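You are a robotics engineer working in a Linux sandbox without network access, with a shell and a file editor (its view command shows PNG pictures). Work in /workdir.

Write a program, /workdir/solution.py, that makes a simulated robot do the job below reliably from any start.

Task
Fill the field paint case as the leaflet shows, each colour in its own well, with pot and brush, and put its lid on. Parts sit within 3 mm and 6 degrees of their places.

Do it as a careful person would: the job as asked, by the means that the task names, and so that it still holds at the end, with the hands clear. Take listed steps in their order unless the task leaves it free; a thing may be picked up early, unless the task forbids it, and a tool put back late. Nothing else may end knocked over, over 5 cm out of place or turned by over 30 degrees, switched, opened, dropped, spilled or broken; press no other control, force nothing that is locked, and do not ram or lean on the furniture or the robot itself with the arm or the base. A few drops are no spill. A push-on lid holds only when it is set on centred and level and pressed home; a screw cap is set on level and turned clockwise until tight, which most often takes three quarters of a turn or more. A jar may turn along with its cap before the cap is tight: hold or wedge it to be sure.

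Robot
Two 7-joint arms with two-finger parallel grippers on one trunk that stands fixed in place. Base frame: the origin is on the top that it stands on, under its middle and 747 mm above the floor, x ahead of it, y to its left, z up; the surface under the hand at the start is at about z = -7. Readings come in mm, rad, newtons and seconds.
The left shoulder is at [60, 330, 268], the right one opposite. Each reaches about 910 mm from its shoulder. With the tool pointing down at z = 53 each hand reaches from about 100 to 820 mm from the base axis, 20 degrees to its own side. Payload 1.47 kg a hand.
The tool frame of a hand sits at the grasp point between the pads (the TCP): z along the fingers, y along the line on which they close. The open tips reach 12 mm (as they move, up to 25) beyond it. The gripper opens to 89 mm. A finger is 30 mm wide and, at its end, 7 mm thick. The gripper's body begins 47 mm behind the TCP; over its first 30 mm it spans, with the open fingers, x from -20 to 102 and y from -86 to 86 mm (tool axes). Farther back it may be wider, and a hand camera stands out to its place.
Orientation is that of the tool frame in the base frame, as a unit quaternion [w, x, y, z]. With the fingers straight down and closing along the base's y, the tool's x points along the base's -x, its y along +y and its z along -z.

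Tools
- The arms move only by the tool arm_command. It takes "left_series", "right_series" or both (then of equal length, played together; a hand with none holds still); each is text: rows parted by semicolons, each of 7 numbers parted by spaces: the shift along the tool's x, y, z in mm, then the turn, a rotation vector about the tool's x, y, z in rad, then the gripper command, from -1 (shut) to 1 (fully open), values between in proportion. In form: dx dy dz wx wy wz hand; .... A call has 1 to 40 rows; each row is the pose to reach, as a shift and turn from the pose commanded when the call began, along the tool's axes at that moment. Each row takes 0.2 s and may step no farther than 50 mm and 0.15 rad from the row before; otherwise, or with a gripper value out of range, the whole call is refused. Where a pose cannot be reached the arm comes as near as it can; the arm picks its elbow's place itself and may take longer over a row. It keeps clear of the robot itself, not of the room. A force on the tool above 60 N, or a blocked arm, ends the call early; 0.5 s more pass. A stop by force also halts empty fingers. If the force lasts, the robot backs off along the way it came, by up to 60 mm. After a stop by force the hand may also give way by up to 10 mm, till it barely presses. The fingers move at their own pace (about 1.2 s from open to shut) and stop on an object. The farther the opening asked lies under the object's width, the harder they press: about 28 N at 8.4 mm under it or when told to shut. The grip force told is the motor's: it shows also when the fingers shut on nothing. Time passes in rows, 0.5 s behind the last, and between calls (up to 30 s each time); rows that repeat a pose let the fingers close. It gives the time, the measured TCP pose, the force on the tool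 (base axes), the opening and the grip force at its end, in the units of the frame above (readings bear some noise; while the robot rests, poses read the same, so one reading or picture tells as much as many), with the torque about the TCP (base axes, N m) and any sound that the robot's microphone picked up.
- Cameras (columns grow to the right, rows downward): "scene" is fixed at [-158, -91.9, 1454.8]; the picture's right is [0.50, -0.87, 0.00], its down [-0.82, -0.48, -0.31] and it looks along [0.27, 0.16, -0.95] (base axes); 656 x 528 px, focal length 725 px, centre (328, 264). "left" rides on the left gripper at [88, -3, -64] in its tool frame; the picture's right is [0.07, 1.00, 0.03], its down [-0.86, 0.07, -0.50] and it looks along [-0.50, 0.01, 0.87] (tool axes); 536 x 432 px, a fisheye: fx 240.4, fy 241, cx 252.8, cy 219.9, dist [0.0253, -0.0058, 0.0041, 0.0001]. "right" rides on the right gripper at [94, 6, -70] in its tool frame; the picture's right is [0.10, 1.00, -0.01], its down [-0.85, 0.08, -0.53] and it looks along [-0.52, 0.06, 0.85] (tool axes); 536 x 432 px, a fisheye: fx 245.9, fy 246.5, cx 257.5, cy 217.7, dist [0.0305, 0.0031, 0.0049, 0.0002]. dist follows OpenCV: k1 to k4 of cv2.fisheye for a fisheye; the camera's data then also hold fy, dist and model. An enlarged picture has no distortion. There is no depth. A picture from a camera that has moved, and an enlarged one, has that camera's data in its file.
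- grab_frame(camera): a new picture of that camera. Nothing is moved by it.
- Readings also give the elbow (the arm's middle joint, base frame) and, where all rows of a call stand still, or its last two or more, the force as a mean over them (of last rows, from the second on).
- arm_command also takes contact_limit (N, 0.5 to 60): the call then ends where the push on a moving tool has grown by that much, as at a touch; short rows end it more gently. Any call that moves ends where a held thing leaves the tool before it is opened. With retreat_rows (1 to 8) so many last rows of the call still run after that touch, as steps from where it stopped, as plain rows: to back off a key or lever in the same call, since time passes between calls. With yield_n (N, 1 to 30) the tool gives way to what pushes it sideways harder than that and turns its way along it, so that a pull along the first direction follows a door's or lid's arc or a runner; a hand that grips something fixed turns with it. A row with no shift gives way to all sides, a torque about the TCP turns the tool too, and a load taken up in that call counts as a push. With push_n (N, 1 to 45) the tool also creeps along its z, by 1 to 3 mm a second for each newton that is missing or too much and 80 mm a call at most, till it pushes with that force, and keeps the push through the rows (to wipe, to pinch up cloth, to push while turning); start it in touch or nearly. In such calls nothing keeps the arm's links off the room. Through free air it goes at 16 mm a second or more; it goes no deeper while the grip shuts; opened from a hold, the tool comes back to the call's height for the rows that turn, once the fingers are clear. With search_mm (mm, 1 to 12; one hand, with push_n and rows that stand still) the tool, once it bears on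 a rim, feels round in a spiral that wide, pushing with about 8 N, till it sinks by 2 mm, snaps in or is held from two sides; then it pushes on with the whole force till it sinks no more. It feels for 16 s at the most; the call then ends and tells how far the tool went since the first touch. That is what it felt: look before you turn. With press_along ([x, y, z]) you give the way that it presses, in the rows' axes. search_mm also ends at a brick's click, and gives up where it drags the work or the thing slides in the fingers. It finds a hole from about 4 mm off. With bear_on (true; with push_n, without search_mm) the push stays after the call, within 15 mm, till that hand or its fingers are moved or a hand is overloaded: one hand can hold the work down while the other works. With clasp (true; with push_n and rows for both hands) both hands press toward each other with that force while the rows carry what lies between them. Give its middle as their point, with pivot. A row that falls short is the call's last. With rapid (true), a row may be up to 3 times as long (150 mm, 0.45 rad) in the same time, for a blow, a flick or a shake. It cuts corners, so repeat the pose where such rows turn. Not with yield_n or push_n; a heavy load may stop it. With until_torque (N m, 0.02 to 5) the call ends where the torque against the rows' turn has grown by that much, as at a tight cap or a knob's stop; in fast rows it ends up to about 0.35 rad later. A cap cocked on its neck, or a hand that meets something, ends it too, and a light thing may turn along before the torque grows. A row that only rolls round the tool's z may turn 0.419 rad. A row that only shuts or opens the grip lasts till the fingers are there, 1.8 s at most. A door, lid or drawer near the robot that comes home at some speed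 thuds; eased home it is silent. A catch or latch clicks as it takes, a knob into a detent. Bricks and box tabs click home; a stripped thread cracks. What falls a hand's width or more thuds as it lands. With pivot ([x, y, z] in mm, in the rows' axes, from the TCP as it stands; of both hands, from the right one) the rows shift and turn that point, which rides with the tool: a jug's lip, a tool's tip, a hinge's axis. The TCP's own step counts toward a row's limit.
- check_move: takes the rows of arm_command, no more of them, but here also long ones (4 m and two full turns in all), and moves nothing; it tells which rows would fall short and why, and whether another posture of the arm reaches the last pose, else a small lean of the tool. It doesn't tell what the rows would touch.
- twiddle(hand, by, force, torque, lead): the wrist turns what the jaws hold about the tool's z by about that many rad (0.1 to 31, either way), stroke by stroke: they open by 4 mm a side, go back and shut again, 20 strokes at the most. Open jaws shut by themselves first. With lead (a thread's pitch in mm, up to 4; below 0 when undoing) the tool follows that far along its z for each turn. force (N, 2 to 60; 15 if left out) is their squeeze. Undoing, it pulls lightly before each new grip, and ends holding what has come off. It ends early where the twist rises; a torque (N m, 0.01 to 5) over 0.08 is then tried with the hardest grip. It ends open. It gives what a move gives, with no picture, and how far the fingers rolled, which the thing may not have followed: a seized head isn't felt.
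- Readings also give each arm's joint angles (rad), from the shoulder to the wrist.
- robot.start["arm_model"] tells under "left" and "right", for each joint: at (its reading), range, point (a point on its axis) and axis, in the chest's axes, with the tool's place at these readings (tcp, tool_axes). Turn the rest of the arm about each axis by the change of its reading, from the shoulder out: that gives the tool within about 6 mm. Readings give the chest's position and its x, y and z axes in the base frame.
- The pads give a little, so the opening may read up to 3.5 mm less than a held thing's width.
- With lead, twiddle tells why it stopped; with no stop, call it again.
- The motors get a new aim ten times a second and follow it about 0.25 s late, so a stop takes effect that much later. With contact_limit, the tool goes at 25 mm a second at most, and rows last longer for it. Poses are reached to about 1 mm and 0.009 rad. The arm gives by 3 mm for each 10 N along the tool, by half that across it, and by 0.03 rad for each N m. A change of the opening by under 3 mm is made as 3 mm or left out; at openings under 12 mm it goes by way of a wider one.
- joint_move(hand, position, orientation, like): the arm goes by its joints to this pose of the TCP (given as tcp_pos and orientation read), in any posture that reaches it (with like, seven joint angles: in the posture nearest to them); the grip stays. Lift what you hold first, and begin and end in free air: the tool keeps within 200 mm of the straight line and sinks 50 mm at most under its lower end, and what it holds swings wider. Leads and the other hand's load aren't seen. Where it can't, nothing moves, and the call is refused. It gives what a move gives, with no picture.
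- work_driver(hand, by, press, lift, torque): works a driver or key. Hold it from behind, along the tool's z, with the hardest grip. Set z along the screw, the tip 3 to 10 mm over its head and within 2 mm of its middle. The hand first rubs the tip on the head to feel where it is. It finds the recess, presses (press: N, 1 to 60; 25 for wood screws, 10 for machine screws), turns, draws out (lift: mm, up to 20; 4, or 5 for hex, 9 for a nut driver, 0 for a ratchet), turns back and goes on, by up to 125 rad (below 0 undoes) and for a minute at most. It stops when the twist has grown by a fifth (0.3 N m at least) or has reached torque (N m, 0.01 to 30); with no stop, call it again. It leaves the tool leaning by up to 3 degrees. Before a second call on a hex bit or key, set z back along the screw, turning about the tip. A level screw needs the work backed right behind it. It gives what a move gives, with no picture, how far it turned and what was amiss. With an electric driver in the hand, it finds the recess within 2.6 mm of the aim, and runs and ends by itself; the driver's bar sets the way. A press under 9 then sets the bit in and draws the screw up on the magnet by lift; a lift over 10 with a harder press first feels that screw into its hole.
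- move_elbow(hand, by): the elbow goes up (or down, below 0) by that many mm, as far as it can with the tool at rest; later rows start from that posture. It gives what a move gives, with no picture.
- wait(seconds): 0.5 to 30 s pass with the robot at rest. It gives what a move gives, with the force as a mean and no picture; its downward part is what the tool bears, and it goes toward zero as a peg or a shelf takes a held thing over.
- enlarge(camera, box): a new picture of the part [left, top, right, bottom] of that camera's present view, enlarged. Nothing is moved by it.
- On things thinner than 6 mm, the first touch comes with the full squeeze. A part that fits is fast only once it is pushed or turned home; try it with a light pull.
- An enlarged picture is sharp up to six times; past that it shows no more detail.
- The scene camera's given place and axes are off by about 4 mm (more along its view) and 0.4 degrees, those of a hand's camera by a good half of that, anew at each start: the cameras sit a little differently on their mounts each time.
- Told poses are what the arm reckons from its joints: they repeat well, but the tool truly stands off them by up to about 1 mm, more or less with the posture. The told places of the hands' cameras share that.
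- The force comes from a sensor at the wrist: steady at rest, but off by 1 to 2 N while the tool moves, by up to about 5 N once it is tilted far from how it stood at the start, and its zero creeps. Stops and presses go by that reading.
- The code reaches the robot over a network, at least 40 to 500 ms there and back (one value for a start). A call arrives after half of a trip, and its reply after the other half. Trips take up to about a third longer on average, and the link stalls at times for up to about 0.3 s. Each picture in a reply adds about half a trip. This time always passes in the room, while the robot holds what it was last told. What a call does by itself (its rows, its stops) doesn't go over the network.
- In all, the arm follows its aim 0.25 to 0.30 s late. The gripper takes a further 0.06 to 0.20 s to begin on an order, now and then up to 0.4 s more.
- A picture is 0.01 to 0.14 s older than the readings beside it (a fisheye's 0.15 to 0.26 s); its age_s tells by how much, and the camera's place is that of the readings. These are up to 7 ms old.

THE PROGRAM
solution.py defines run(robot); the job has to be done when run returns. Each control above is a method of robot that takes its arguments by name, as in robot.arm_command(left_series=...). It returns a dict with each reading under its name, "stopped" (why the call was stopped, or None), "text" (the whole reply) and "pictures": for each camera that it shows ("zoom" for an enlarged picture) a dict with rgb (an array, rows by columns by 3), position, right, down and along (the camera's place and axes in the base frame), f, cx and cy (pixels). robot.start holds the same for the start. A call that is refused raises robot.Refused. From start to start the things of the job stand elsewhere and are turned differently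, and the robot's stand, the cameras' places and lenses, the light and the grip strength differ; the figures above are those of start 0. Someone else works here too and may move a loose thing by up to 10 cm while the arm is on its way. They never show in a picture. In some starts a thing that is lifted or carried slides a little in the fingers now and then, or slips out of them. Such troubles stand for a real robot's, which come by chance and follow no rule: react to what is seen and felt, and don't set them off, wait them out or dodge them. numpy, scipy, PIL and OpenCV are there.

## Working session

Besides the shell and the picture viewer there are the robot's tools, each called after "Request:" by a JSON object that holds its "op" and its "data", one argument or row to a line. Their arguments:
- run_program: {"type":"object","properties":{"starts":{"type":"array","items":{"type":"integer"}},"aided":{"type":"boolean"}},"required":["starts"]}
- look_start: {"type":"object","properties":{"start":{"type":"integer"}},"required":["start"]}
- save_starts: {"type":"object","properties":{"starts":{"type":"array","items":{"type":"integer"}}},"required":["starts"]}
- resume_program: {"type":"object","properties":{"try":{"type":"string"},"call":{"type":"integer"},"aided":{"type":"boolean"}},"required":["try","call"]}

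Start 0 reads:
t: 0.0
left_tcp_pos: [422.7, 373.5, 243.2]
left_orientation: [0.0, 0.0, 1.0, 0.0]
left_force: [0.0, 0.0, 0.0]
left_wrist_torque: [0.0, 0.0, 0.0]
left_finger_gap: 88.7
left_grip_force: 0.0
left_joint angles: [-0.799, -0.445, 0.597, 2.351, 0.265, 1.18, 2.789]
left_elbow: [19.9, 247.0, 551.0]
right_tcp_pos: [460.0, -45.0, 248.8]
right_orientation: [0.0, -0.001, 1.0, 0.0]
right_force: [0.0, 0.0, 0.0]
right_wrist_torque: [0.0, 0.0, 0.0]
right_finger_gap: 88.7
right_grip_force: 0.0
right_joint angles: [0.513, 0.059, 0.108, 1.911, -0.007, 1.171, -2.519]
right_elbow: [118.0, -291.0, 556.9]
chest position: [0.2, -0.0, 268.0]
chest axes: [[1.0, 0.0, 0.0], [0.0, 1.0, 0.0], [0.0, 0.0, 1.0]]
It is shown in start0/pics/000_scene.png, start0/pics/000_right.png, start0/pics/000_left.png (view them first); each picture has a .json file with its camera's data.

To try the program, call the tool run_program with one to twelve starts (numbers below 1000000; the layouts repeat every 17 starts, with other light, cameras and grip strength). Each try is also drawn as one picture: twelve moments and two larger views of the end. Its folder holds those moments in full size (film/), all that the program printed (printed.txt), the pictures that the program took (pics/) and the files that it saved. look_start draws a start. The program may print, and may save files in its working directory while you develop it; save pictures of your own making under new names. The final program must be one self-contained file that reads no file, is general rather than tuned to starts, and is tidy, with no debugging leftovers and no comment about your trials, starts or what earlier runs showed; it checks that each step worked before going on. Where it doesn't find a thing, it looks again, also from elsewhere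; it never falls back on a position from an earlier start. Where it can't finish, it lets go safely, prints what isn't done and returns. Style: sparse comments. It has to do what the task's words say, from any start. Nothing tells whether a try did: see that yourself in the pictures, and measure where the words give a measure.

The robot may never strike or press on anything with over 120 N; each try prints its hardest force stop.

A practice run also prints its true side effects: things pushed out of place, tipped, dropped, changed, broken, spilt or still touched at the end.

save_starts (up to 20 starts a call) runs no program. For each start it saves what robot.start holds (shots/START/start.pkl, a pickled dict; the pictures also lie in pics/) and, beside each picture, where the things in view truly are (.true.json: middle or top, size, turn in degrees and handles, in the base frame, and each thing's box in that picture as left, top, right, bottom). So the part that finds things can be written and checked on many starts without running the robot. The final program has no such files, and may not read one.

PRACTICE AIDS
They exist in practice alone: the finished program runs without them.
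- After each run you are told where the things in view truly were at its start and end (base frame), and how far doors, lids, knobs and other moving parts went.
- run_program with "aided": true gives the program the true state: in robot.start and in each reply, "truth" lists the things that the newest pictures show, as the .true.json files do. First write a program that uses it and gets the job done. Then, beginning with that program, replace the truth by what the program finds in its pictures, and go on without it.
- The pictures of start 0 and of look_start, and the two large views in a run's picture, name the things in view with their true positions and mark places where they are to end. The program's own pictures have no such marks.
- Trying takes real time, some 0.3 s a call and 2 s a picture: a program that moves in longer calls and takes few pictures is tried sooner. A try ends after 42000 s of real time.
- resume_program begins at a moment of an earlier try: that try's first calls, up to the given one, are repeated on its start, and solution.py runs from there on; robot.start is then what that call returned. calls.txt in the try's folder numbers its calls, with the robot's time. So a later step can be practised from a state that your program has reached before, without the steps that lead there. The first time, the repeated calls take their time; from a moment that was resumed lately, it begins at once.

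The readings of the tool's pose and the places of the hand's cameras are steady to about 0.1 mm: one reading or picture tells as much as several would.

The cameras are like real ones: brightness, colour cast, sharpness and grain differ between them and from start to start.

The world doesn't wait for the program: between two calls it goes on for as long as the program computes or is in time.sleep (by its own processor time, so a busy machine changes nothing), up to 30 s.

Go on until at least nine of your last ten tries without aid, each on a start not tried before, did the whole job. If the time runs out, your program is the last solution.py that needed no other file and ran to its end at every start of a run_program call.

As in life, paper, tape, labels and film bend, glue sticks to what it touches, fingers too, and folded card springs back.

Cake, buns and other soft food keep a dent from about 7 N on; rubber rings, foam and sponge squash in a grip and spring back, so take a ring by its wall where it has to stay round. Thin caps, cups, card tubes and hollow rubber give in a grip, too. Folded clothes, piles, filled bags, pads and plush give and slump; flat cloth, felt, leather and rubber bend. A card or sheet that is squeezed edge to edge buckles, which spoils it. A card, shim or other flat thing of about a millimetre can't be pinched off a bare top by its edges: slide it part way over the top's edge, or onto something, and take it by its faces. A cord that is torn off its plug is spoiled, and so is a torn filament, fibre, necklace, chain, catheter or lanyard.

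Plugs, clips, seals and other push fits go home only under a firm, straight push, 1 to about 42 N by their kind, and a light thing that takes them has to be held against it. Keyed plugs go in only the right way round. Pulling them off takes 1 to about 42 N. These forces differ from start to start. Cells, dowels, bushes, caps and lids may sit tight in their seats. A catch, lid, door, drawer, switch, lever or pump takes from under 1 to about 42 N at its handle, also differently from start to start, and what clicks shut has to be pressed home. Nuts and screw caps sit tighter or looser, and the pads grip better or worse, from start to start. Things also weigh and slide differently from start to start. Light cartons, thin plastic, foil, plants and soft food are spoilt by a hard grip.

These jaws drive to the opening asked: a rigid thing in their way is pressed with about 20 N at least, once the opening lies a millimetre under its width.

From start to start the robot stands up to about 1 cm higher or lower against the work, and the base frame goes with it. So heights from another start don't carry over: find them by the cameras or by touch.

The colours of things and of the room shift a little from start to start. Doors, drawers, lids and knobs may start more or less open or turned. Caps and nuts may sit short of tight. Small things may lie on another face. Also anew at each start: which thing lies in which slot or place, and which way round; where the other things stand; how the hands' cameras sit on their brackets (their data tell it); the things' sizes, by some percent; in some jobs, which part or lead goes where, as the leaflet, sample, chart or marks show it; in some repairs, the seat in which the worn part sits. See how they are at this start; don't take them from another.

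```bash
cd /workdir; ls -laR . | head -50; cat start0/pics/*.json; nproc; free -g; python3 -c "import cv2, scipy, numpy; print(cv2.__version__, scipy.__version__, numpy.__version__)"
```

```text
.:
total 16
drwxr-xr-x  4 agent agent 4096 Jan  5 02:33 .
drwxr-xr-x 22 root  root  4096 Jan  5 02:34 ..
drwxr-xr-x  2 agent agent 4096 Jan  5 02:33 pics
drwxr-xr-x  3 agent agent 4096 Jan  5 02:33 start0

./pics:
total 8
drwxr-xr-x 2 agent agent 4096 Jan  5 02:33 .
drwxr-xr-x 4 agent agent 4096 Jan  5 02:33 ..

./start0:
total 12
drwxr-xr-x 3 agent agent 4096 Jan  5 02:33 .
drwxr-xr-x 4 agent agent 4096 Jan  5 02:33 ..
drwxr-xr-x 2 agent agent 4096 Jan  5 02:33 pics

./start0/pics:
total 1276
drwxr-xr-x 2 agent agent   4096 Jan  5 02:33 .
drwxr-xr-x 3 agent agent   4096 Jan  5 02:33 ..
-rw-r--r-- 1 agent agent    272 Jan  1  1970 000_left.json
-rw-r--r-- 1 agent agent 344541 Jan  1  1970 000_left.png
-rw-r--r-- 1 agent agent    270 Jan  1  1970 000_right.json
-rw-r--r-- 1 agent agent 377610 Jan  1  1970 000_right.png
-rw-r--r-- 1 agent agent    195 Jan  1  1970 000_scene.json
-rw-r--r-- 1 agent agent 554753 Jan  1  1970 000_scene.png
{"position": [334.9, 371.6, 308.5], "right": [-0.0658, 0.9973, -0.0329], "down": [0.8643, 0.0734, 0.4976], "along": [0.4986, 0.0044, -0.8668], "f": 240.4, "cx": 252.8, "cy": 219.9, "fy": 241.0, "dist": [0.0253, -0.0058, 0.0041, 0.0001], "model": "fisheye", "age_s": 0.227}{"position": [367.1, -39.7, 318.3], "right": [-0.1003, 0.9949, 0.0063], "down": [0.8454, 0.0819, 0.5278], "along": [0.5245, 0.0583, -0.8494], "f": 245.9, "cx": 257.5, "cy": 217.7, "fy": 246.5, "dist": [0.0305, 0.0031, 0.0049, 0.0002], "model": "fisheye", "age_s": 0.232}{"position": [-158.0, -91.9, 1454.8], "right": [0.5005, -0.8657, 0.0], "down": [-0.8231, -0.4759, -0.31], "along":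 [0.2684, 0.1552, -0.9507], "f": 725.3, "cx": 328.0, "cy": 264.0, "age_s": 0.027}2
               total        used        free      shared  buff/cache   available
Mem:               3           0           3           0           0           3
Swap:              0           0           0
4.12.0 1.16.1 2.3.5
```

View /workdir/start0/pics/000_scene.png

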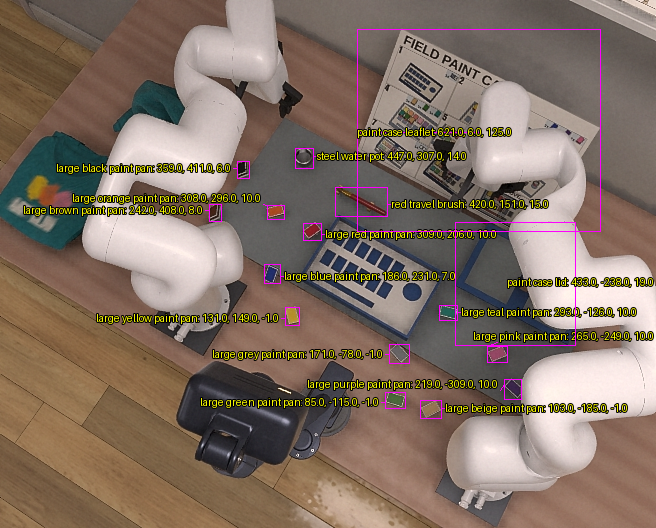

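View /workdir/start0/pics/000_right.png

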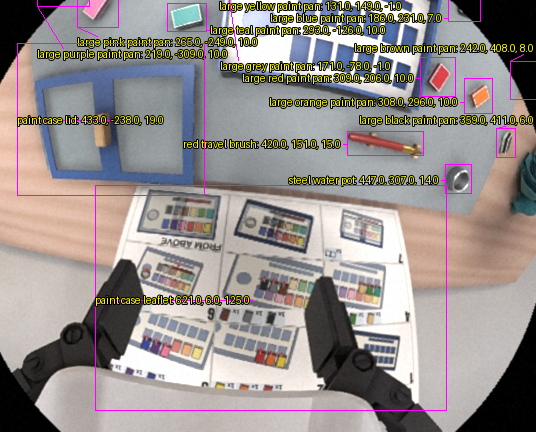

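View /workdir/start0/pics/000_left.png

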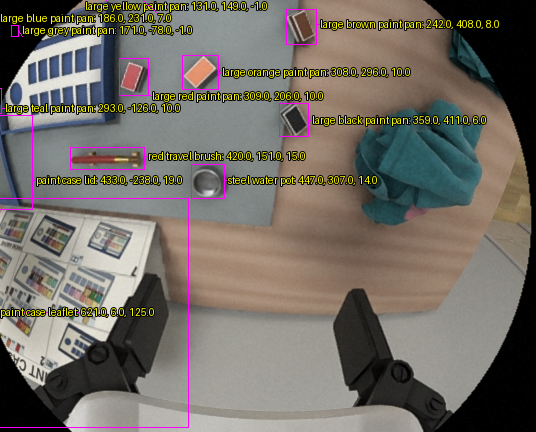

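Request:
{"op": "save_starts", "data": {
  "starts": [0,1,2,3,4,5,6,7,8,9,10,11,12,13,14,15,16]
}}

```text
shots/0: start.pkl, pics/000_scene.true.json, pics/000_right.true.json, pics/000_left.true.json
shots/1: start.pkl, pics/000_scene.true.json, pics/000_right.true.json, pics/000_left.true.json
shots/2: start.pkl, pics/000_scene.true.json, pics/000_right.true.json, pics/000_left.true.json
shots/3: start.pkl, pics/000_scene.true.json, pics/000_right.true.json, pics/000_left.true.json
shots/4: start.pkl, pics/000_scene.true.json, pics/000_right.true.json, pics/000_left.true.json
shots/5: start.pkl, pics/000_scene.true.json, pics/000_right.true.json, pics/000_left.true.json
shots/6: start.pkl, pics/000_scene.true.json, pics/000_right.true.json, pics/000_left.true.json
shots/7: start.pkl, pics/000_scene.true.json, pics/000_right.true.json, pics/000_left.true.json
shots/8: start.pkl, pics/000_scene.true.json, pics/000_right.true.json, pics/000_left.true.json
shots/9: start.pkl, pics/000_scene.true.json, pics/000_right.true.json, pics/000_left.true.json
shots/10: start.pkl, pics/000_scene.true.json, pics/000_right.true.json, pics/000_left.true.json
shots/11: start.pkl, pics/000_scene.true.json, pics/000_right.true.json, pics/000_left.true.json
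shots/12: start.pkl, pics/000_scene.true.json, pics/000_right.true.json, pics/000_left.true.json
shots/13: start.pkl, pics/000_scene.true.json, pics/000_right.true.json, pics/000_left.true.json
shots/14: start.pkl, pics/000_scene.true.json, pics/000_right.true.json, pics/000_left.true.json
shots/15: start.pkl, pics/000_scene.true.json, pics/000_right.true.json, pics/000_left.true.json
shots/16: start.pkl, pics/000_scene.true.json, pics/000_right.true.json, pics/000_left.true.json
```

```bash
cd /workdir; ls shots/0 shots/0/pics; cat shots/0/pics/000_scene.true.json; echo; python3 -c "
import pickle
d=pickle.load(open('shots/0/start.pkl','rb'))
for k,v in d.items():
    if k=='pictures':
        for c,p in v.items(): print(c,{a:(b if a!='rgb' else b.shape) for a,b in p.items()})
    else: print(k,':',v)
"
```

```text
shots/0:
pics
start.pkl

shots/0/pics:
000_left.json
000_left.png
000_left.true.json
000_right.json
000_right.png
000_right.true.json
000_scene.json
000_scene.png
000_scene.true.json
{"time_s": 0.0, "things": [{"name": "large yellow paint pan", "centre": [131.0, 149.0, -1.0], "size": [22.0, 33.0, 12.0], "yaw": 134.0, "tilt": 0, "foot_top_z": [-7.0, 5.0], "box": [285, 307, 299, 325]}, {"name": "large orange paint pan", "centre": [308.0, 296.0, 10.0], "size": [22.0, 33.0, 12.0], "yaw": -134.0, "tilt": 0, "foot_top_z": [3.0, 16.0], "box": [267, 205, 284, 219]}, {"name": "large red paint pan", "centre": [309.0, 206.0, 10.0], "size": [22.0, 33.0, 12.0], "yaw": 67.0, "tilt": 0, "foot_top_z": [3.0, 16.0], "box": [303, 223, 321, 240]}, {"name": "large pink paint pan", "centre": [265.0, -249.0, 10.0], "size": [22.0, 33.0, 12.0], "yaw": -129.0, "tilt": 0, "foot_top_z": [3.0, 16.0], "box": [487, 346, 507, 362]}, {"name": "large purple paint pan", "centre": [219.0, -309.0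, 10.0], "size": [22.0, 33.0, 12.0], "yaw": -14.0, "tilt": 0, "foot_top_z": [3.0, 16.0], "box": [504, 379, 521, 399]}, {"name": "large blue paint pan", "centre": [186.0, 231.0, 7.0], "size": [22.0, 33.0, 12.0], "yaw": -86.0, "tilt": 34, "foot_top_z": [-8.0, 22.0], "box": [264, 264, 280, 283]}, {"name": "large teal paint pan", "centre": [293.0, -126.0, 10.0], "size": [22.0, 33.0, 12.0], "yaw": -165.0, "tilt": 0, "foot_top_z": [3.0, 16.0], "box": [439, 305, 457, 320]}, {"name": "large green paint pan", "centre": [85.0, -115.0, -1.0], "size": [22.0, 33.0, 12.0], "yaw": 13.0, "tilt": 0, "foot_top_z": [-7.0, 5.0], "box": [385, 392, 405, 408]}, {"name": "large beige paint pan", "centre": [103.0, -185.0, -1.0], "size": [22.0, 33.0, 12.0], "yaw": -125.0, "tilt": 0, "foot_top_z": [-7.0, 5.0], "box": [420, 400, 441, 418]}, {"name": "large brown paint pan", "centre": [242.0, 408.0, 8.0], "size": [22.0, 33.0, 12.0], "yaw": -47.0, "tilt": 36, "foot_top_z": [-8.0, 24.0], "box": [209, 204, 221, 221]}, {"name": "large grey paint pan", "centre": [171.0, -78.0, -1.0], "size": [22.0, 33.0, 12.0], "yaw": 161.0, "tilt": 0, "foot_top_z": [-7.0, 5.0], "box": [389, 344, 409, 363]}, {"name": "large black paint pan", "centre": [359.0, 411.0, 6.0], "size": [22.0, 33.0, 12.0], "yaw": 133.0, "tilt": 25, "foot_top_z": [-8.0, 19.0], "box": [237, 161, 249, 178]}, {"name": "steel water pot", "centre": [447.0, 307.0, 14.0], "size": [39.0, 39.0, 21.0], "yaw": -21.0, "tilt": 0, "foot_top_z": [3.0, 24.0], "box": [295, 148, 313, 168]}, {"name": "red travel brush", "centre": [420.0, 151.0, 15.0], "size": [127.0, 12.0, 12.0], "yaw": 89.0, "tilt": 1, "foot_top_z": [7.0, 22.0], "box": [335, 187, 387, 216]}, {"name": "paint case lid", "centre": [433.0, -238.0, 19.0], "size": [254.0, 160.0, 30.0], "yaw": 90.0, "tilt":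 0, "foot_top_z": [3.0, 34.0], "box": [455, 222, 575, 345]}, {"name": "paint case leaflet", "centre": [621.0, 6.0, 125.0], "size": [420.0, 193.0, 265.0], "yaw": -91.0, "tilt": 0, "foot_top_z": [-7.0, 258.0], "box": [357, 29, 600, 231]}]}
stopped : None
text : t: 0.0
left_tcp_pos: [422.7, 373.5, 243.2]
left_orientation: [0.0, 0.0, 1.0, 0.0]
left_force: [0.0, 0.0, 0.0]
left_wrist_torque: [0.0, 0.0, 0.0]
left_finger_gap: 88.7
left_grip_force: 0.0
left_joint angles: [-0.799, -0.445, 0.597, 2.351, 0.265, 1.18, 2.789]
left_elbow: [19.9, 247.0, 551.0]
right_tcp_pos: [460.0, -45.0, 248.8]
right_orientation: [0.0, -0.001, 1.0, 0.0]
right_force: [0.0, 0.0, 0.0]
right_wrist_torque: [0.0, 0.0, 0.0]
right_finger_gap: 88.7
right_grip_force: 0.0
right_joint angles: [0.513, 0.059, 0.108, 1.911, -0.007, 1.171, -2.519]
right_elbow: [118.0, -291.0, 556.9]
chest position: [0.2, -0.0, 268.0]
chest axes: [[1.0, 0.0, 0.0], [0.0, 1.0, 0.0], [0.0, 0.0, 1.0]]
t : 0.0
left_tcp_pos : [422.7, 373.5, 243.2]
left_orientation : [0.0, 0.0, 1.0, 0.0]
left_force : [0.0, 0.0, 0.0]
left_wrist_torque : [0.0, 0.0, 0.0]
left_finger_gap : 88.7
left_grip_force : 0.0
left_joint angles : [-0.799, -0.445, 0.597, 2.351, 0.265, 1.18, 2.789]
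left_elbow : [19.9, 247.0, 551.0]
right_tcp_pos : [460.0, -45.0, 248.8]
right_orientation : [0.0, -0.001, 1.0, 0.0]
right_force : [0.0, 0.0, 0.0]
right_wrist_torque : [0.0, 0.0, 0.0]
right_finger_gap : 88.7
right_grip_force : 0.0
right_joint angles : [0.513, 0.059, 0.108, 1.911, -0.007, 1.171, -2.519]
right_elbow : [118.0, -291.0, 556.9]
chest position : [0.2, -0.0, 268.0]
chest axes : [[1.0, 0.0, 0.0], [0.0, 1.0, 0.0], [0.0, 0.0, 1.0]]
scene {'position': array([-158. ,  -91.9, 1454.8]), 'right': array([ 0.5005, -0.8657,  0.    ]), 'down': array([-0.8231, -0.4759, -0.31  ]), 'along': array([ 0.2684,  0.1552, -0.9507]), 'f': 725.3, 'cx': 328.0, 'cy': 264.0, 'age_s': 0.027, 'rgb': (528, 656, 3)}
right {'position': array([367.1, -39.7, 318.3]), 'right': array([-0.1003,  0.9949,  0.0063]), 'down': array([0.8454, 0.0819, 0.5278]), 'along': array([ 0.5245,  0.0583, -0.8494]), 'f': 245.9, 'cx': 257.5, 'cy': 217.7, 'fy': 246.5, 'dist': array([0.0305, 0.0031, 0.0049, 0.0002]), 'model': 'fisheye', 'age_s': 0.232, 'rgb': (432, 536, 3)}
left {'position': array([334.9, 371.6, 308.5]), 'right': array([-0.0658,  0.9973, -0.0329]), 'down': array([0.8643, 0.0734, 0.4976]), 'along': array([ 0.4986,  0.0044, -0.8668]), 'f': 240.4, 'cx': 252.8, 'cy': 219.9, 'fy': 241.0, 'dist': array([ 0.0253, -0.0058,  0.0041,  0.0001]), 'model': 'fisheye', 'age_s': 0.227, 'rgb': (432, 536, 3)}
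arm_model : {'left': {'at': [-0.79936, -0.44576, 0.59638, 2.35043, 0.26512, 1.18054, 2.78886], 'range': [[-3.05433, 3.05433], [-2.02458, 2.05949], [-3.05433, 3.05433], [-0.05236, 3.15905], [-3.05433, 3.05433], [-1.65806, 3.10669], [-3.05433, 3.05433]], 'point': [[60.0, 330.0, 0.0], [60.0, 330.0, 0.0], [-28.1, 239.4, 264.4], [20.4, 247.0, 283.1], [351.3, 347.2, 221.9], [351.3, 347.2, 221.9], [422.6, 373.5, 124.9]], 'axis': [[0.0, 0.0, -1.0], [-0.717, 0.6971, 0.0], [0.3005, 0.3091, -0.9023], [-0.2399, 0.9401, 0.2421], [-0.8677, -0.3195, 0.3807], [-0.3456, 0.9384, -0.0002], [0.0002, 0.0003, 1.0]], 'slides': [False, False, False, False, False, False, False], 'tcp': [422.6, 373.4, -24.9], 'tool_axes': [[-1.0, -0.0002, 0.0002], [-0.0002, 1.0, -0.0003], [-0.0002, -0.0003, -1.0]]}, 'right': {'at': [0.51348, 0.05899, 0.10804, 1.91148, -0.00646, 1.17129, -2.51851], 'range': [[-3.05433, 3.05433], [-2.02458, 2.05949], [-3.05433, 3.05433], [-0.05236, 3.15905], [-3.05433, 3.05433], [-1.65806, 3.10669], [-3.05433, 3.05433]], 'point': [[60.0, -330.0, 0.0], [60.0, -330.0, 0.0], [75.1, -321.5, 292.5], [117.7, -291.0, 289.4], [398.5, -89.4, 227.6], [398.5, -89.4, 227.6], [460.1, -45.0, 130.6]], 'axis': [[0.0, 0.0, 1.0], [-0.4912, 0.871, 0.0], [0.0514, 0.029, 0.9983], [-0.5822, 0.813, 0.0064], [0.7476, 0.5384, -0.3889], [-0.5843, 0.8116, 0.0004], [-0.0002, 0.0003, -1.0]], 'slides': [False, False, False, False, False, False, False], 'tcp': [460.1, -44.9, -19.2], 'tool_axes': [[-1.0, -0.0009, 0.0002], [-0.0009, 1.0, 0.0003], [-0.0002, 0.0003, -1.0]]}}
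```

```bash
cd /workdir; python3 -c "
import json,glob,pickle
for s in range(17):
    th={}
    for c in ['scene','left','right']:
        for t in json.load(open(f'shots/{s}/pics/000_{c}.true.json'))['things']:
            th.setdefault(t['name'],t)
    d=pickle.load(open(f'shots/{s}/start.pkl','rb'))
    print('---',s,d['left_tcp_pos'],d['right_tcp_pos'],d['pictures']['scene']['position'],d['pictures']['scene']['f'],d['pictures']['scene']['rgb'].shape)
    for n,t in th.items():
        print('  ',n.replace('large ','').replace(' paint pan',''),[int(x) for x in t['centre']],[int(x) for x in t['size']],int(t['yaw']),t['tilt'],[int(x) for x in t['foot_top_z']],{k:v for k,v in t.items() if k not in ('name','centre','size','yaw','tilt','foot_top_z','box')} or '')
" | sed 's/, / /g' > all.txt; wc all.txt; head -120 all.txt
python3 -c "
import cv2,numpy as np
for k in range(3):
    ims=[cv2.imread(f'shots/{s}/pics/000_scene.png') for s in range(6*k,min(17,6*k+6))]
    while len(ims)<6: ims.append(ims[0]*0)
    cv2.imwrite(f'/tmp/m{k}.png',np.vstack([np.hstack(ims[:3]),np.hstack(ims[3:])]))
"
```

```text
  67  786 3467 all.txt
--- 0 [422.7 373.5 243.2] [460.0 -45.0 248.8] [-158.   -91.9 1454.8] 725.3 (528 656 3)
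   yellow [131 149 -1] [22 33 12] 134 0 [-7 5] 
   orange [308 296 10] [22 33 12] -134 0 [3 16] 
   red [309 206 10] [22 33 12] 67 0 [3 16] 
   pink [265 -249 10] [22 33 12] -129 0 [3 16] 
   purple [219 -309 10] [22 33 12] -14 0 [3 16] 
   blue [186 231 7] [22 33 12] -86 34 [-8 22] 
   teal [293 -126 10] [22 33 12] -165 0 [3 16] 
   green [85 -115 -1] [22 33 12] 13 0 [-7 5] 
   beige [103 -185 -1] [22 33 12] -125 0 [-7 5] 
   brown [242 408 8] [22 33 12] -47 36 [-8 24] 
   grey [171 -78 -1] [22 33 12] 161 0 [-7 5] 
   black [359 411 6] [22 33 12] 133 25 [-8 19] 
   steel water pot [447 307 14] [39 39 21] -21 0 [3 24] 
   red travel brush [420 151 15] [127 12 12] 89 1 [7 22] 
   paint case lid [433 -238 19] [254 160 30] 90 0 [3 34] 
   paint case leaflet [621 6 125] [420 193 265] -91 0 [-7 258] 
--- 1 [68.5 730.5 275.1] [456.6 76.6 255.9] [  62.6  291.5 1149.4] 670.0 (528 656 3)
   yellow [305 667 7] [21 33 12] 85 40 [-5 18] 
   orange [97 122 2] [21 33 12] -118 0 [-4 8] 
   red [198 -51 13] [21 33 12] -71 0 [7 19] 
   pink [286 15 13] [21 33 12] 97 0 [7 19] 
   purple [250 134 13] [21 33 12] 126 0 [7 19] 
   blue [362 630 13] [21 33 12] 10 0 [7 19] 
   teal [137 482 2] [21 33 12] 35 0 [-4 8] 
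   green [266 522 13] [21 33 12] 5 0 [7 19] 
   beige [331 493 13] [21 33 12] 39 0 [7 19] 
   brown [249 683 7] [21 33 12] 72 90 [-4 17] 
   grey [141 28 2] [21 33 12] -73 0 [-4 8] 
   black [249 -85 13] [21 33 12] 15 0 [7 19] 
   steel water pot [459 550 17] [39 39 20] 59 0 [7 27] 
   red travel brush [441 396 14] [126 11 11] 102 1 [7 21] 
   paint case lid [404 31 22] [251 158 30] 92 0 [7 37] 
   paint case leaflet [622 248 129] [420 193 265] -94 0 [-4 261] 
--- 2 [417.0 200.9 292.6] [409.9 -215.2 278.7] [-125.7  352.6  926.6] 668.8 (528 656 3)
   yellow [209 156 10] [21 33 12] 174 0 [4 16] 
   orange [253 -380 10] [21 33 12] 28 0 [4 16] 
   red [147 -2 -1] [21 33 12] 49 0 [-7 5] 
   pink [282 -361 10] [21 33 12] 32 0 [4 16] 
   purple [137 -413 -1] [21 33 12] 120 0 [-7 5] 
   blue [252 -437 10] [21 33 12] -86 0 [4 16] 
   teal [168 57 -1] [21 33 12] -141 0 [-7 5] 
   green [172 -139 -1] [21 33 12] -1 0 [-7 5] 
   beige [122 -254 -1] [21 33 12] -51 0 [-7 5] 
   brown [250 67 10] [21 33 12] 173 0 [4 16] 
   grey [370 129 10] [21 33 12] -135 0 [4 16] 
   black [275 264 6] [21 33 12] -3 27 [-7 20] 
   steel water pot [451 125 14] [38 38 20] -134 0 [4 24] 
   red travel brush [417 19 15] [125 11 11] -86 0 [10 21] 
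   paint case lid [432 -353 19] [250 158 30] 102 0 [4 34] 
   paint work board [359 -125 4] [769 317 21] -86 0 [-7 15] 
--- 3 [352.3 535.6 326.2] [389.1 46.0 323.1] [ -99.4  117.3 1123. ] 598.8 (528 656 3)
   yellow [233 -176 10] [21 33 12] -52 0 [4 16] 
   orange [299 305 10] [21 33 12] 5 0 [4 16] 
   red [109 70 0] [21 33 12] 79 0 [-6 6] 
   pink [206 263 10] [21 33 12] -130 0 [4 16] 
   purple [115 -179 0] [21 33 12] 153 0 [-6 6] 
   blue [250 332 10] [21 33 12] 104 0 [4 16] 
   teal [225 183 10] [21 33 12] -78 0 [4 16] 
   green [230 -300 0] [21 33 12] 165 0 [-6 6] 
   beige [299 -181 10] [21 33 12] 10 0 [4 16] 
   brown [169 366 0] [21 33 12] 101 0 [-6 6] 
   grey [159 30 0] [21 33 12] 7 0 [-6 6] 
   black [376 -329 10] [21 33 12] 121 0 [4 16] 
   steel water pot [354 240 14] [38 38 20] 51 0 [4 24] 
   red travel brush [402 131 16] [125 11 11] -80 0 [10 21] 
   paint case lid [476 -249 19] [250 158 30] -80 0 [4 34] Traceback (most recent call last):
  File "<string>", line 11, in <module>
    print('  ',n.replace('large ','').replace(' paint pan',''),[int(x) for x in t['centre']],[int(x) for x in t['size']],int(t['yaw']),t['tilt'],[int(x) for x in t['foot_top_z']],{k:v for k,v in t.items() if k not in ('name','centre','size','yaw','tilt','foot_top_z','box')} or '')
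                                                                                                              ~^^^^^^^^
KeyError: 'size'
```

View /tmp/m0.png

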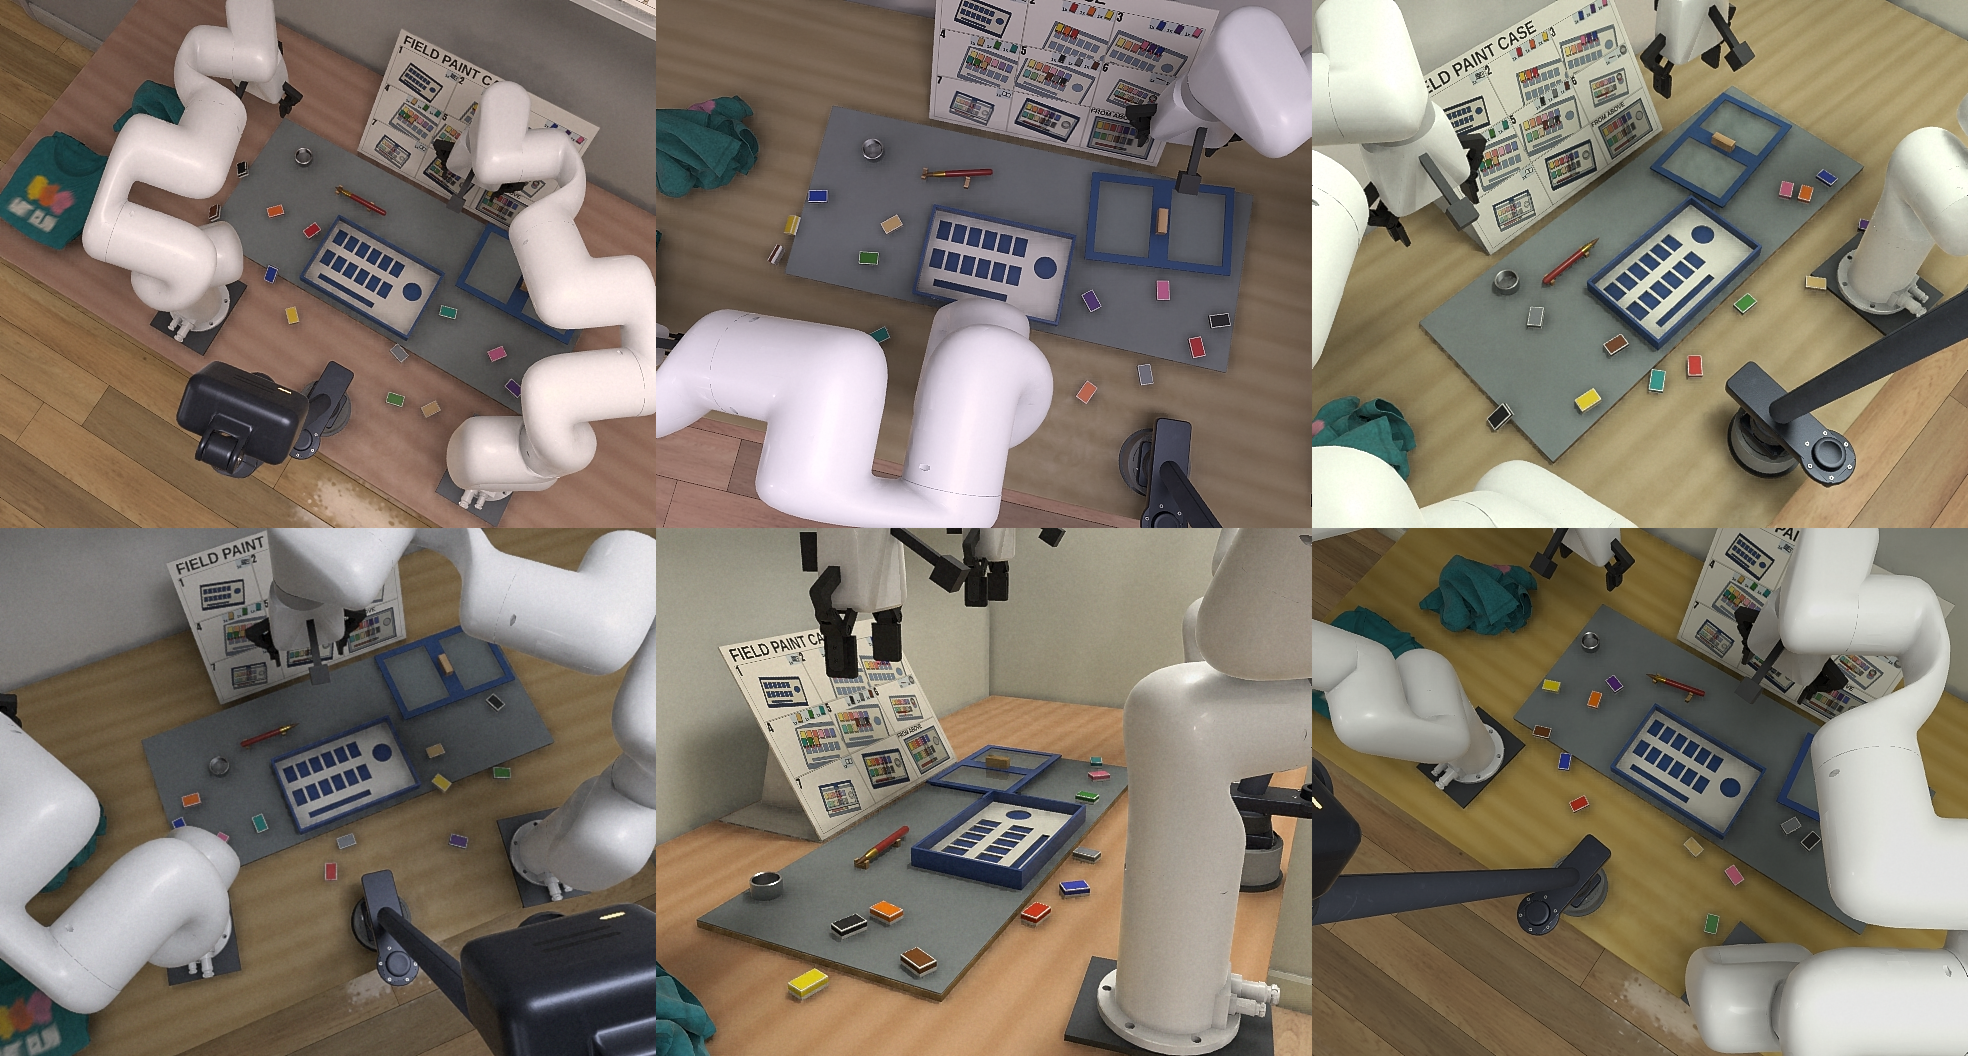

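```bash
cd /workdir; cat > dump.py <<'E'
import json,glob,pickle,sys
for s in map(int,sys.argv[1:]):
    th={}
    for c in ['scene','left','right']:
        for t in json.load(open(f'shots/{s}/pics/000_{c}.true.json'))['things']:
            th.setdefault(t['name'],t)
    d=pickle.load(open(f'shots/{s}/start.pkl','rb'))
    print('---',s,d['left_tcp_pos'],d['right_tcp_pos'],d['pictures']['scene']['position'],d['pictures']['scene']['f'])
    L=[]
    for n,t in th.items():
        if 'paint pan' in n and 'size' in t:
            L.append('%s(%d %d %d|%d%s)'%(n.replace('large ','').replace(' paint pan',''),*t['centre'],t['yaw'],' TILT%d'%t['tilt'] if t['tilt'] else ''))
            sz=t['size']
        elif 'size' in t: print('  ',n,[int(x) for x in t['centre']],[int(x) for x in t['size']],int(t['yaw']),t['tilt'],[int(x) for x in t['foot_top_z']],{k:v for k,v in t.items() if k not in ('name','centre','size','yaw','tilt','foot_top_z','box')} or '')
        else: print('  ',t)
    print('  ',len(L),sz,' '.join(L))
E
python3 dump.py 3 4 5 6 7 8 9 10 11 12 13 14 15 16 | sed 's/, / /g'
```

```text
--- 3 [352.3 535.6 326.2] [389.1 46.0 323.1] [ -99.4  117.3 1123. ] 598.8
   steel water pot [354 240 14] [38 38 20] 51 0 [4 24] 
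   red travel brush [402 131 16] [125 11 11] -80 0 [10 21] 
   paint case lid [476 -249 19] [250 158 30] -80 0 [4 34] 
   {'name': 'teal t-shirt' 'centre': [283.0 577.0 24.0] 'corners': [[174.0 655.0 9.0] [291.0 472.0 6.0] [400.0 562.0 0.0] [265.0 676.0 3.0]] 'top_z': 82.0 'own_corners': [[202.0 584.0 -5.0] [277.0 547.0 -2.0] [286.0 491.0 -5.0] [213.0 655.0 -5.0]] 'lies_open': 0.18 'neck': [384.0 570.0 3.0] 'box': [39 271 107 365]}
   12 [21.0 33.0 12.0] yellow(233 -176 10|-52) orange(299 305 10|5) red(109 70 0|79) pink(206 263 10|-130) purple(115 -179 0|153) blue(250 332 10|104) teal(225 183 10|-78) green(230 -300 0|165) beige(299 -181 10|10) brown(169 366 0|101) grey(159 30 0|7) black(376 -329 10|121)
--- 4 [388.0 252.7 290.5] [377.4 -104.4 324.2] [ 47.1 902.8 411.5] 719.9
   steel water pot [528 263 14] [38 38 20] -63 0 [4 24] 
   red travel brush [450 114 15] [122 11 11] 83 1 [8 22] 
   paint case lid [408 -262 19] [244 154 29] 83 0 [4 33] 
   paint work board [368 -13 4] [751 310 21] -97 0 [-6 15] 
   12 [21.0 32.0 12.0] yellow(389 401 0|159) orange(370 269 10|69) red(217 200 0|163) pink(230 -280 10|127) purple(60 -137 0|-80) blue(188 126 0|-58) teal(249 -357 10|13) green(229 -167 10|-103) beige(119 -155 0|-150) brown(298 346 10|-120) grey(192 24 0|75) black(395 308 10|151)
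--- 5 [376.5 269.4 299.6] [384.1 -77.5 342.0] [ -56.1 -195.5 1074.8] 591.9
   steel water pot [387 311 15] [38 38 20] 26 0 [5 25] 
   red travel brush [426 118 14] [125 11 11] 111 3 [5 23] 
   paint case lid [463 -286 20] [250 158 30] 103 0 [5 35] 
   paint work board [369 -42 5] [769 317 21] -83 0 [-6 16] 
   12 [21.0 33.0 12.0] yellow(264 305 11|-152) orange(297 218 11|-67) red(117 101 0|67) pink(198 -206 0|164) purple(348 212 11|167) blue(163 179 0|122) teal(318 -373 11|41) green(103 -229 0|116) beige(191 -117 0|173) brown(178 251 11|-153) grey(336 -231 11|-111) black(336 -275 11|-98)
--- 6 [389.4 407.1 318.8] [490.8 -32.6 353.9] [ -65.7   36.4 1135.4] 563.7
   steel water pot [557 233 17] [39 39 21] 74 0 [6 27] 
   red travel brush [456 96 18] [127 12 12] -100 0 [12 24] 
   paint case lid [392 -293 21] [254 160 30] -99 0 [6 37] 
   paint case leaflet [636 -73 128] [420 193 265] -99 0 [-4 261] 
   12 [22.0 33.0 12.0] yellow(266 201 12|113) orange(206 -156 12|120) red(149 224 2|-162) pink(174 -10 2|100) purple(399 300 12|-177) blue(191 -296 12|123) teal(380 235 12|73) green(117 -144 2|-98) beige(355 327 12|118) brown(130 141 2|81) grey(158 -100 2|157) black(180 -251 12|76)
--- 7 [425.2 183.1 255.3] [410.5 -214.0 305.3] [-319.6 -363.8  931.3] 581.2
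   steel water pot [492 179 18] [37 37 20] 5 0 [8 27] 
   red travel brush [438 106 19] [122 11 11] -101 0 [13 24] 
   paint case lid [360 -276 22] [243 154 29] -109 0 [8 37] 
   field paint case [290 30 21] [243 154 26] -101 0 [8 34] 
   12 [21.0 32.0 12.0] yellow(250 -118 14|-150) orange(351 185 14|-164) red(186 141 3|89) pink(34 -211 3|149) purple(168 -264 14|-35) blue(333 239 14|141) teal(315 348 14|84) green(34 -105 3|-78) beige(89 -92 3|-151) brown(224 -277 14|-140) grey(425 338 14|-114) black(278 248 14|-95)
--- 8 [389.2 250.2 322.0] [381.2 -88.0 307.3] [ -82.3  129.5 1099.6] 623.2
   steel water pot [496 349 15] [38 38 20] 107 0 [5 25] 
   red travel brush [471 148 16] [124 11 11] 77 1 [9 23] 
   paint case lid [377 -257 20] [248 156 30] 78 0 [5 35] 
   paint work board [374 28 5] [763 315 21] -103 0 [-5 16] 
   12 [21.0 32.0 12.0] yellow(169 200 1|5) orange(207 142 1|-131) red(448 385 11|105) pink(309 310 11|75) purple(179 13 1|177) blue(394 353 11|-106) teal(210 -182 11|-95) green(85 -21 1|-162) beige(135 -31 1|-154) brown(212 -280 11|-110) grey(302 258 11|1) black(207 316 1|122)
--- 9 [376.4 108.0 308.2] [416.8 -201.0 257.0] [ 58.7 789.5 677.3] 642.7
   steel water pot [464 291 12] [38 38 20] 141 0 [2 22] 
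   red travel brush [410 112 13] [122 11 11] 88 1 [6 20] 
   paint case lid [392 -278 17] [245 154 29] 94 0 [2 31] 
   paint case leaflet [610 -33 124] [420 193 265] -92 0 [-8 257] 
   12 [21.0 32.0 12.0] yellow(295 202 8|98) orange(62 -177 -2|11) red(64 110 -2|108) pink(199 -242 8|-58) purple(236 178 8|178) blue(244 387 -2|-71) teal(228 -296 8|100) green(123 -183 -2|-142) beige(154 50 -2|159) brown(247 -193 8|-177) grey(338 236 8|30) black(360 294 8|-19)
--- 10 [395.8 508.2 352.1] [457.5 70.9 261.4] [  23.2   48.9 1141.2] 648.0
   steel water pot [529 362 19] [39 39 21] -61 0 [9 30] 
   red travel brush [464 207 21] [128 12 12] -102 0 [15 27] 
   paint case lid [388 -183 24] [256 162 31] 78 0 [9 40] 
   paint case leaflet [633 26 131] [420 193 265] -102 0 [-2 264] 
   12 [22.0 34.0 12.0] yellow(271 -120 15|-58) orange(168 7 10|39 TILT19) red(452 368 15|148) pink(223 -92 15|-116) purple(196 -221 15|-177) blue(202 -27 15|-138) teal(165 261 4|-125) green(72 -48 4|-45) beige(466 444 15|121) brown(404 469 15|74) grey(303 490 15|20) black(210 328 4|-84)
--- 11 [383.1 424.7 341.1] [462.2 -15.8 267.0] [-119.4 -194.8 1112.5] 593.3
   steel water pot [475 297 19] [38 38 20] 50 0 [9 29] 
   red travel brush [419 139 20] [124 11 11] -93 0 [15 26] 
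   paint case lid [407 -246 24] [248 157 30] 87 0 [9 39] 
   paint case leaflet [617 -9 131] [420 193 265] -93 0 [-1 264] 
   12 [21.0 32.0 12.0] yellow(258 -123 15|-28) orange(323 269 15|-173) red(264 -351 15|-72) pink(156 25 5|89) purple(283 210 15|139) blue(201 -316 15|40) teal(42 128 5|-157) green(192 -179 15|160) beige(46 -167 5|-171) brown(269 307 15|-23) grey(379 367 15|-67) black(104 135 5|-32)
--- 12 [390.6 31.1 283.5] [480.6 -434.9 240.2] [-271.5  318.4  828.9] 564.4
   steel water pot [389 177 11] [37 37 19] 98 0 [1 20] 
   red travel brush [388 75 12] [121 11 11] -80 0 [6 17] 
   paint case lid [439 -308 15] [241 152 29] 110 0 [1 30] 
   paint work board [347 -69 1] [743 306 20] -80 0 [-9 11] 
   12 [20.0 32.0 12.0] yellow(304 -396 7|-125) orange(187 -324 -4|-153) red(319 166 7|-106) pink(166 269 7|140) purple(257 -340 7|121) blue(104 58 -4|-11) teal(273 -280 7|44) green(173 198 7|1) beige(168 -146 -4|-175) brown(275 -225 7|88) grey(255 137 7|66) black(294 255 7|47)
--- 13 [330.8 209.4 353.5] [384.0 -76.1 327.4] [  -1.  -869.4  757.1] 686.6
   steel water pot [464 165 19] [38 38 20] -179 0 [9 29] 
   red travel brush [436 37 21] [123 11 11] -79 0 [15 26] 
   paint case lid [517 -349 24] [246 155 29] 108 0 [9 39] 
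   field paint case [326 -90 23] [246 155 26] -79 0 [9 36] 
   12 [21.0 32.0 12.0] yellow(340 212 15|-11) orange(361 -422 15|-48) red(218 215 15|-30) pink(229 -302 5|-82) purple(234 -244 5|-90) blue(124 -6 5|102) teal(334 278 10|-136 TILT20) green(364 -342 15|-138) beige(210 -63 5|-159) brown(242 83 15|-144) grey(331 -283 15|31) black(188 249 5|-89)
--- 14 [68.6 730.4 332.7] [463.0 6.4 322.8] [  28.1 1063.7  809.5] 595.7
   steel water pot [483 527 17] [38 38 20] 129 0 [7 27] 
   red travel brush [440 449 18] [123 11 11] 89 1 [11 25] 
   paint case lid [425 61 22] [245 155 29] 99 0 [7 37] 
   paint case leaflet [642 307 130] [420 193 265] -91 0 [-3 262] 
   12 [21.0 32.0 12.0] yellow(130 566 3|106) orange(106 87 3|-110) red(292 179 13|-144) pink(365 661 13|175) purple(273 676 13|-148) blue(194 523 3|76) teal(258 133 13|-42) green(258 612 13|161) beige(156 206 3|-1) brown(299 18 13|103) grey(231 77 13|177) black(277 517 13|92)
--- 15 [378.5 266.9 339.9] [379.5 -95.9 293.0] [-177.5  479.9  950.9] 640.8
   steel water pot [358 240 17] [40 40 21] 61 0 [7 28] 
   red travel brush [401 110 18] [129 12 12] 94 1 [11 26] 
   paint case lid [440 -300 22] [257 162 31] 93 0 [7 38] 
   paint work board [343 -39 7] [792 327 22] -86 0 [-4 18] 
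   12 [22.0 34.0 12.0] yellow(287 334 13|-17) orange(238 -257 13|31) red(327 306 13|49) pink(119 -210 2|-6) purple(304 -327 13|-42) blue(59 83 2|153) teal(284 253 13|-44) green(169 -304 2|-112) beige(184 314 13|22) brown(244 -353 13|142) grey(226 -214 13|-52) black(234 366 8|-169 TILT21)
--- 16 [366.4 467.8 307.1] [462.6 12.6 334.1] [-160.5  -40.9 1118.6] 725.3
   steel water pot [504 274 17] [39 39 21] 90 0 [6 27] 
   red travel brush [455 113 18] [128 12 12] 80 1 [10 25] 
   paint case lid [397 -287 22] [255 161 30] 84 0 [6 37] 
   paint case leaflet [630 -63 128] [420 193 265] -100 0 [-4 261] 
   12 [22.0 33.0 12.0] yellow(156 170 2|13) orange(172 -287 13|-19) red(73 181 2|-2) pink(417 352 13|-79) purple(70 -219 2|-156) blue(257 -156 13|-88) teal(441 250 13|37) green(400 191 13|12) beige(244 -245 13|-159) brown(310 206 13|-141) grey(52 -82 2|80) black(243 -326 13|65)
```

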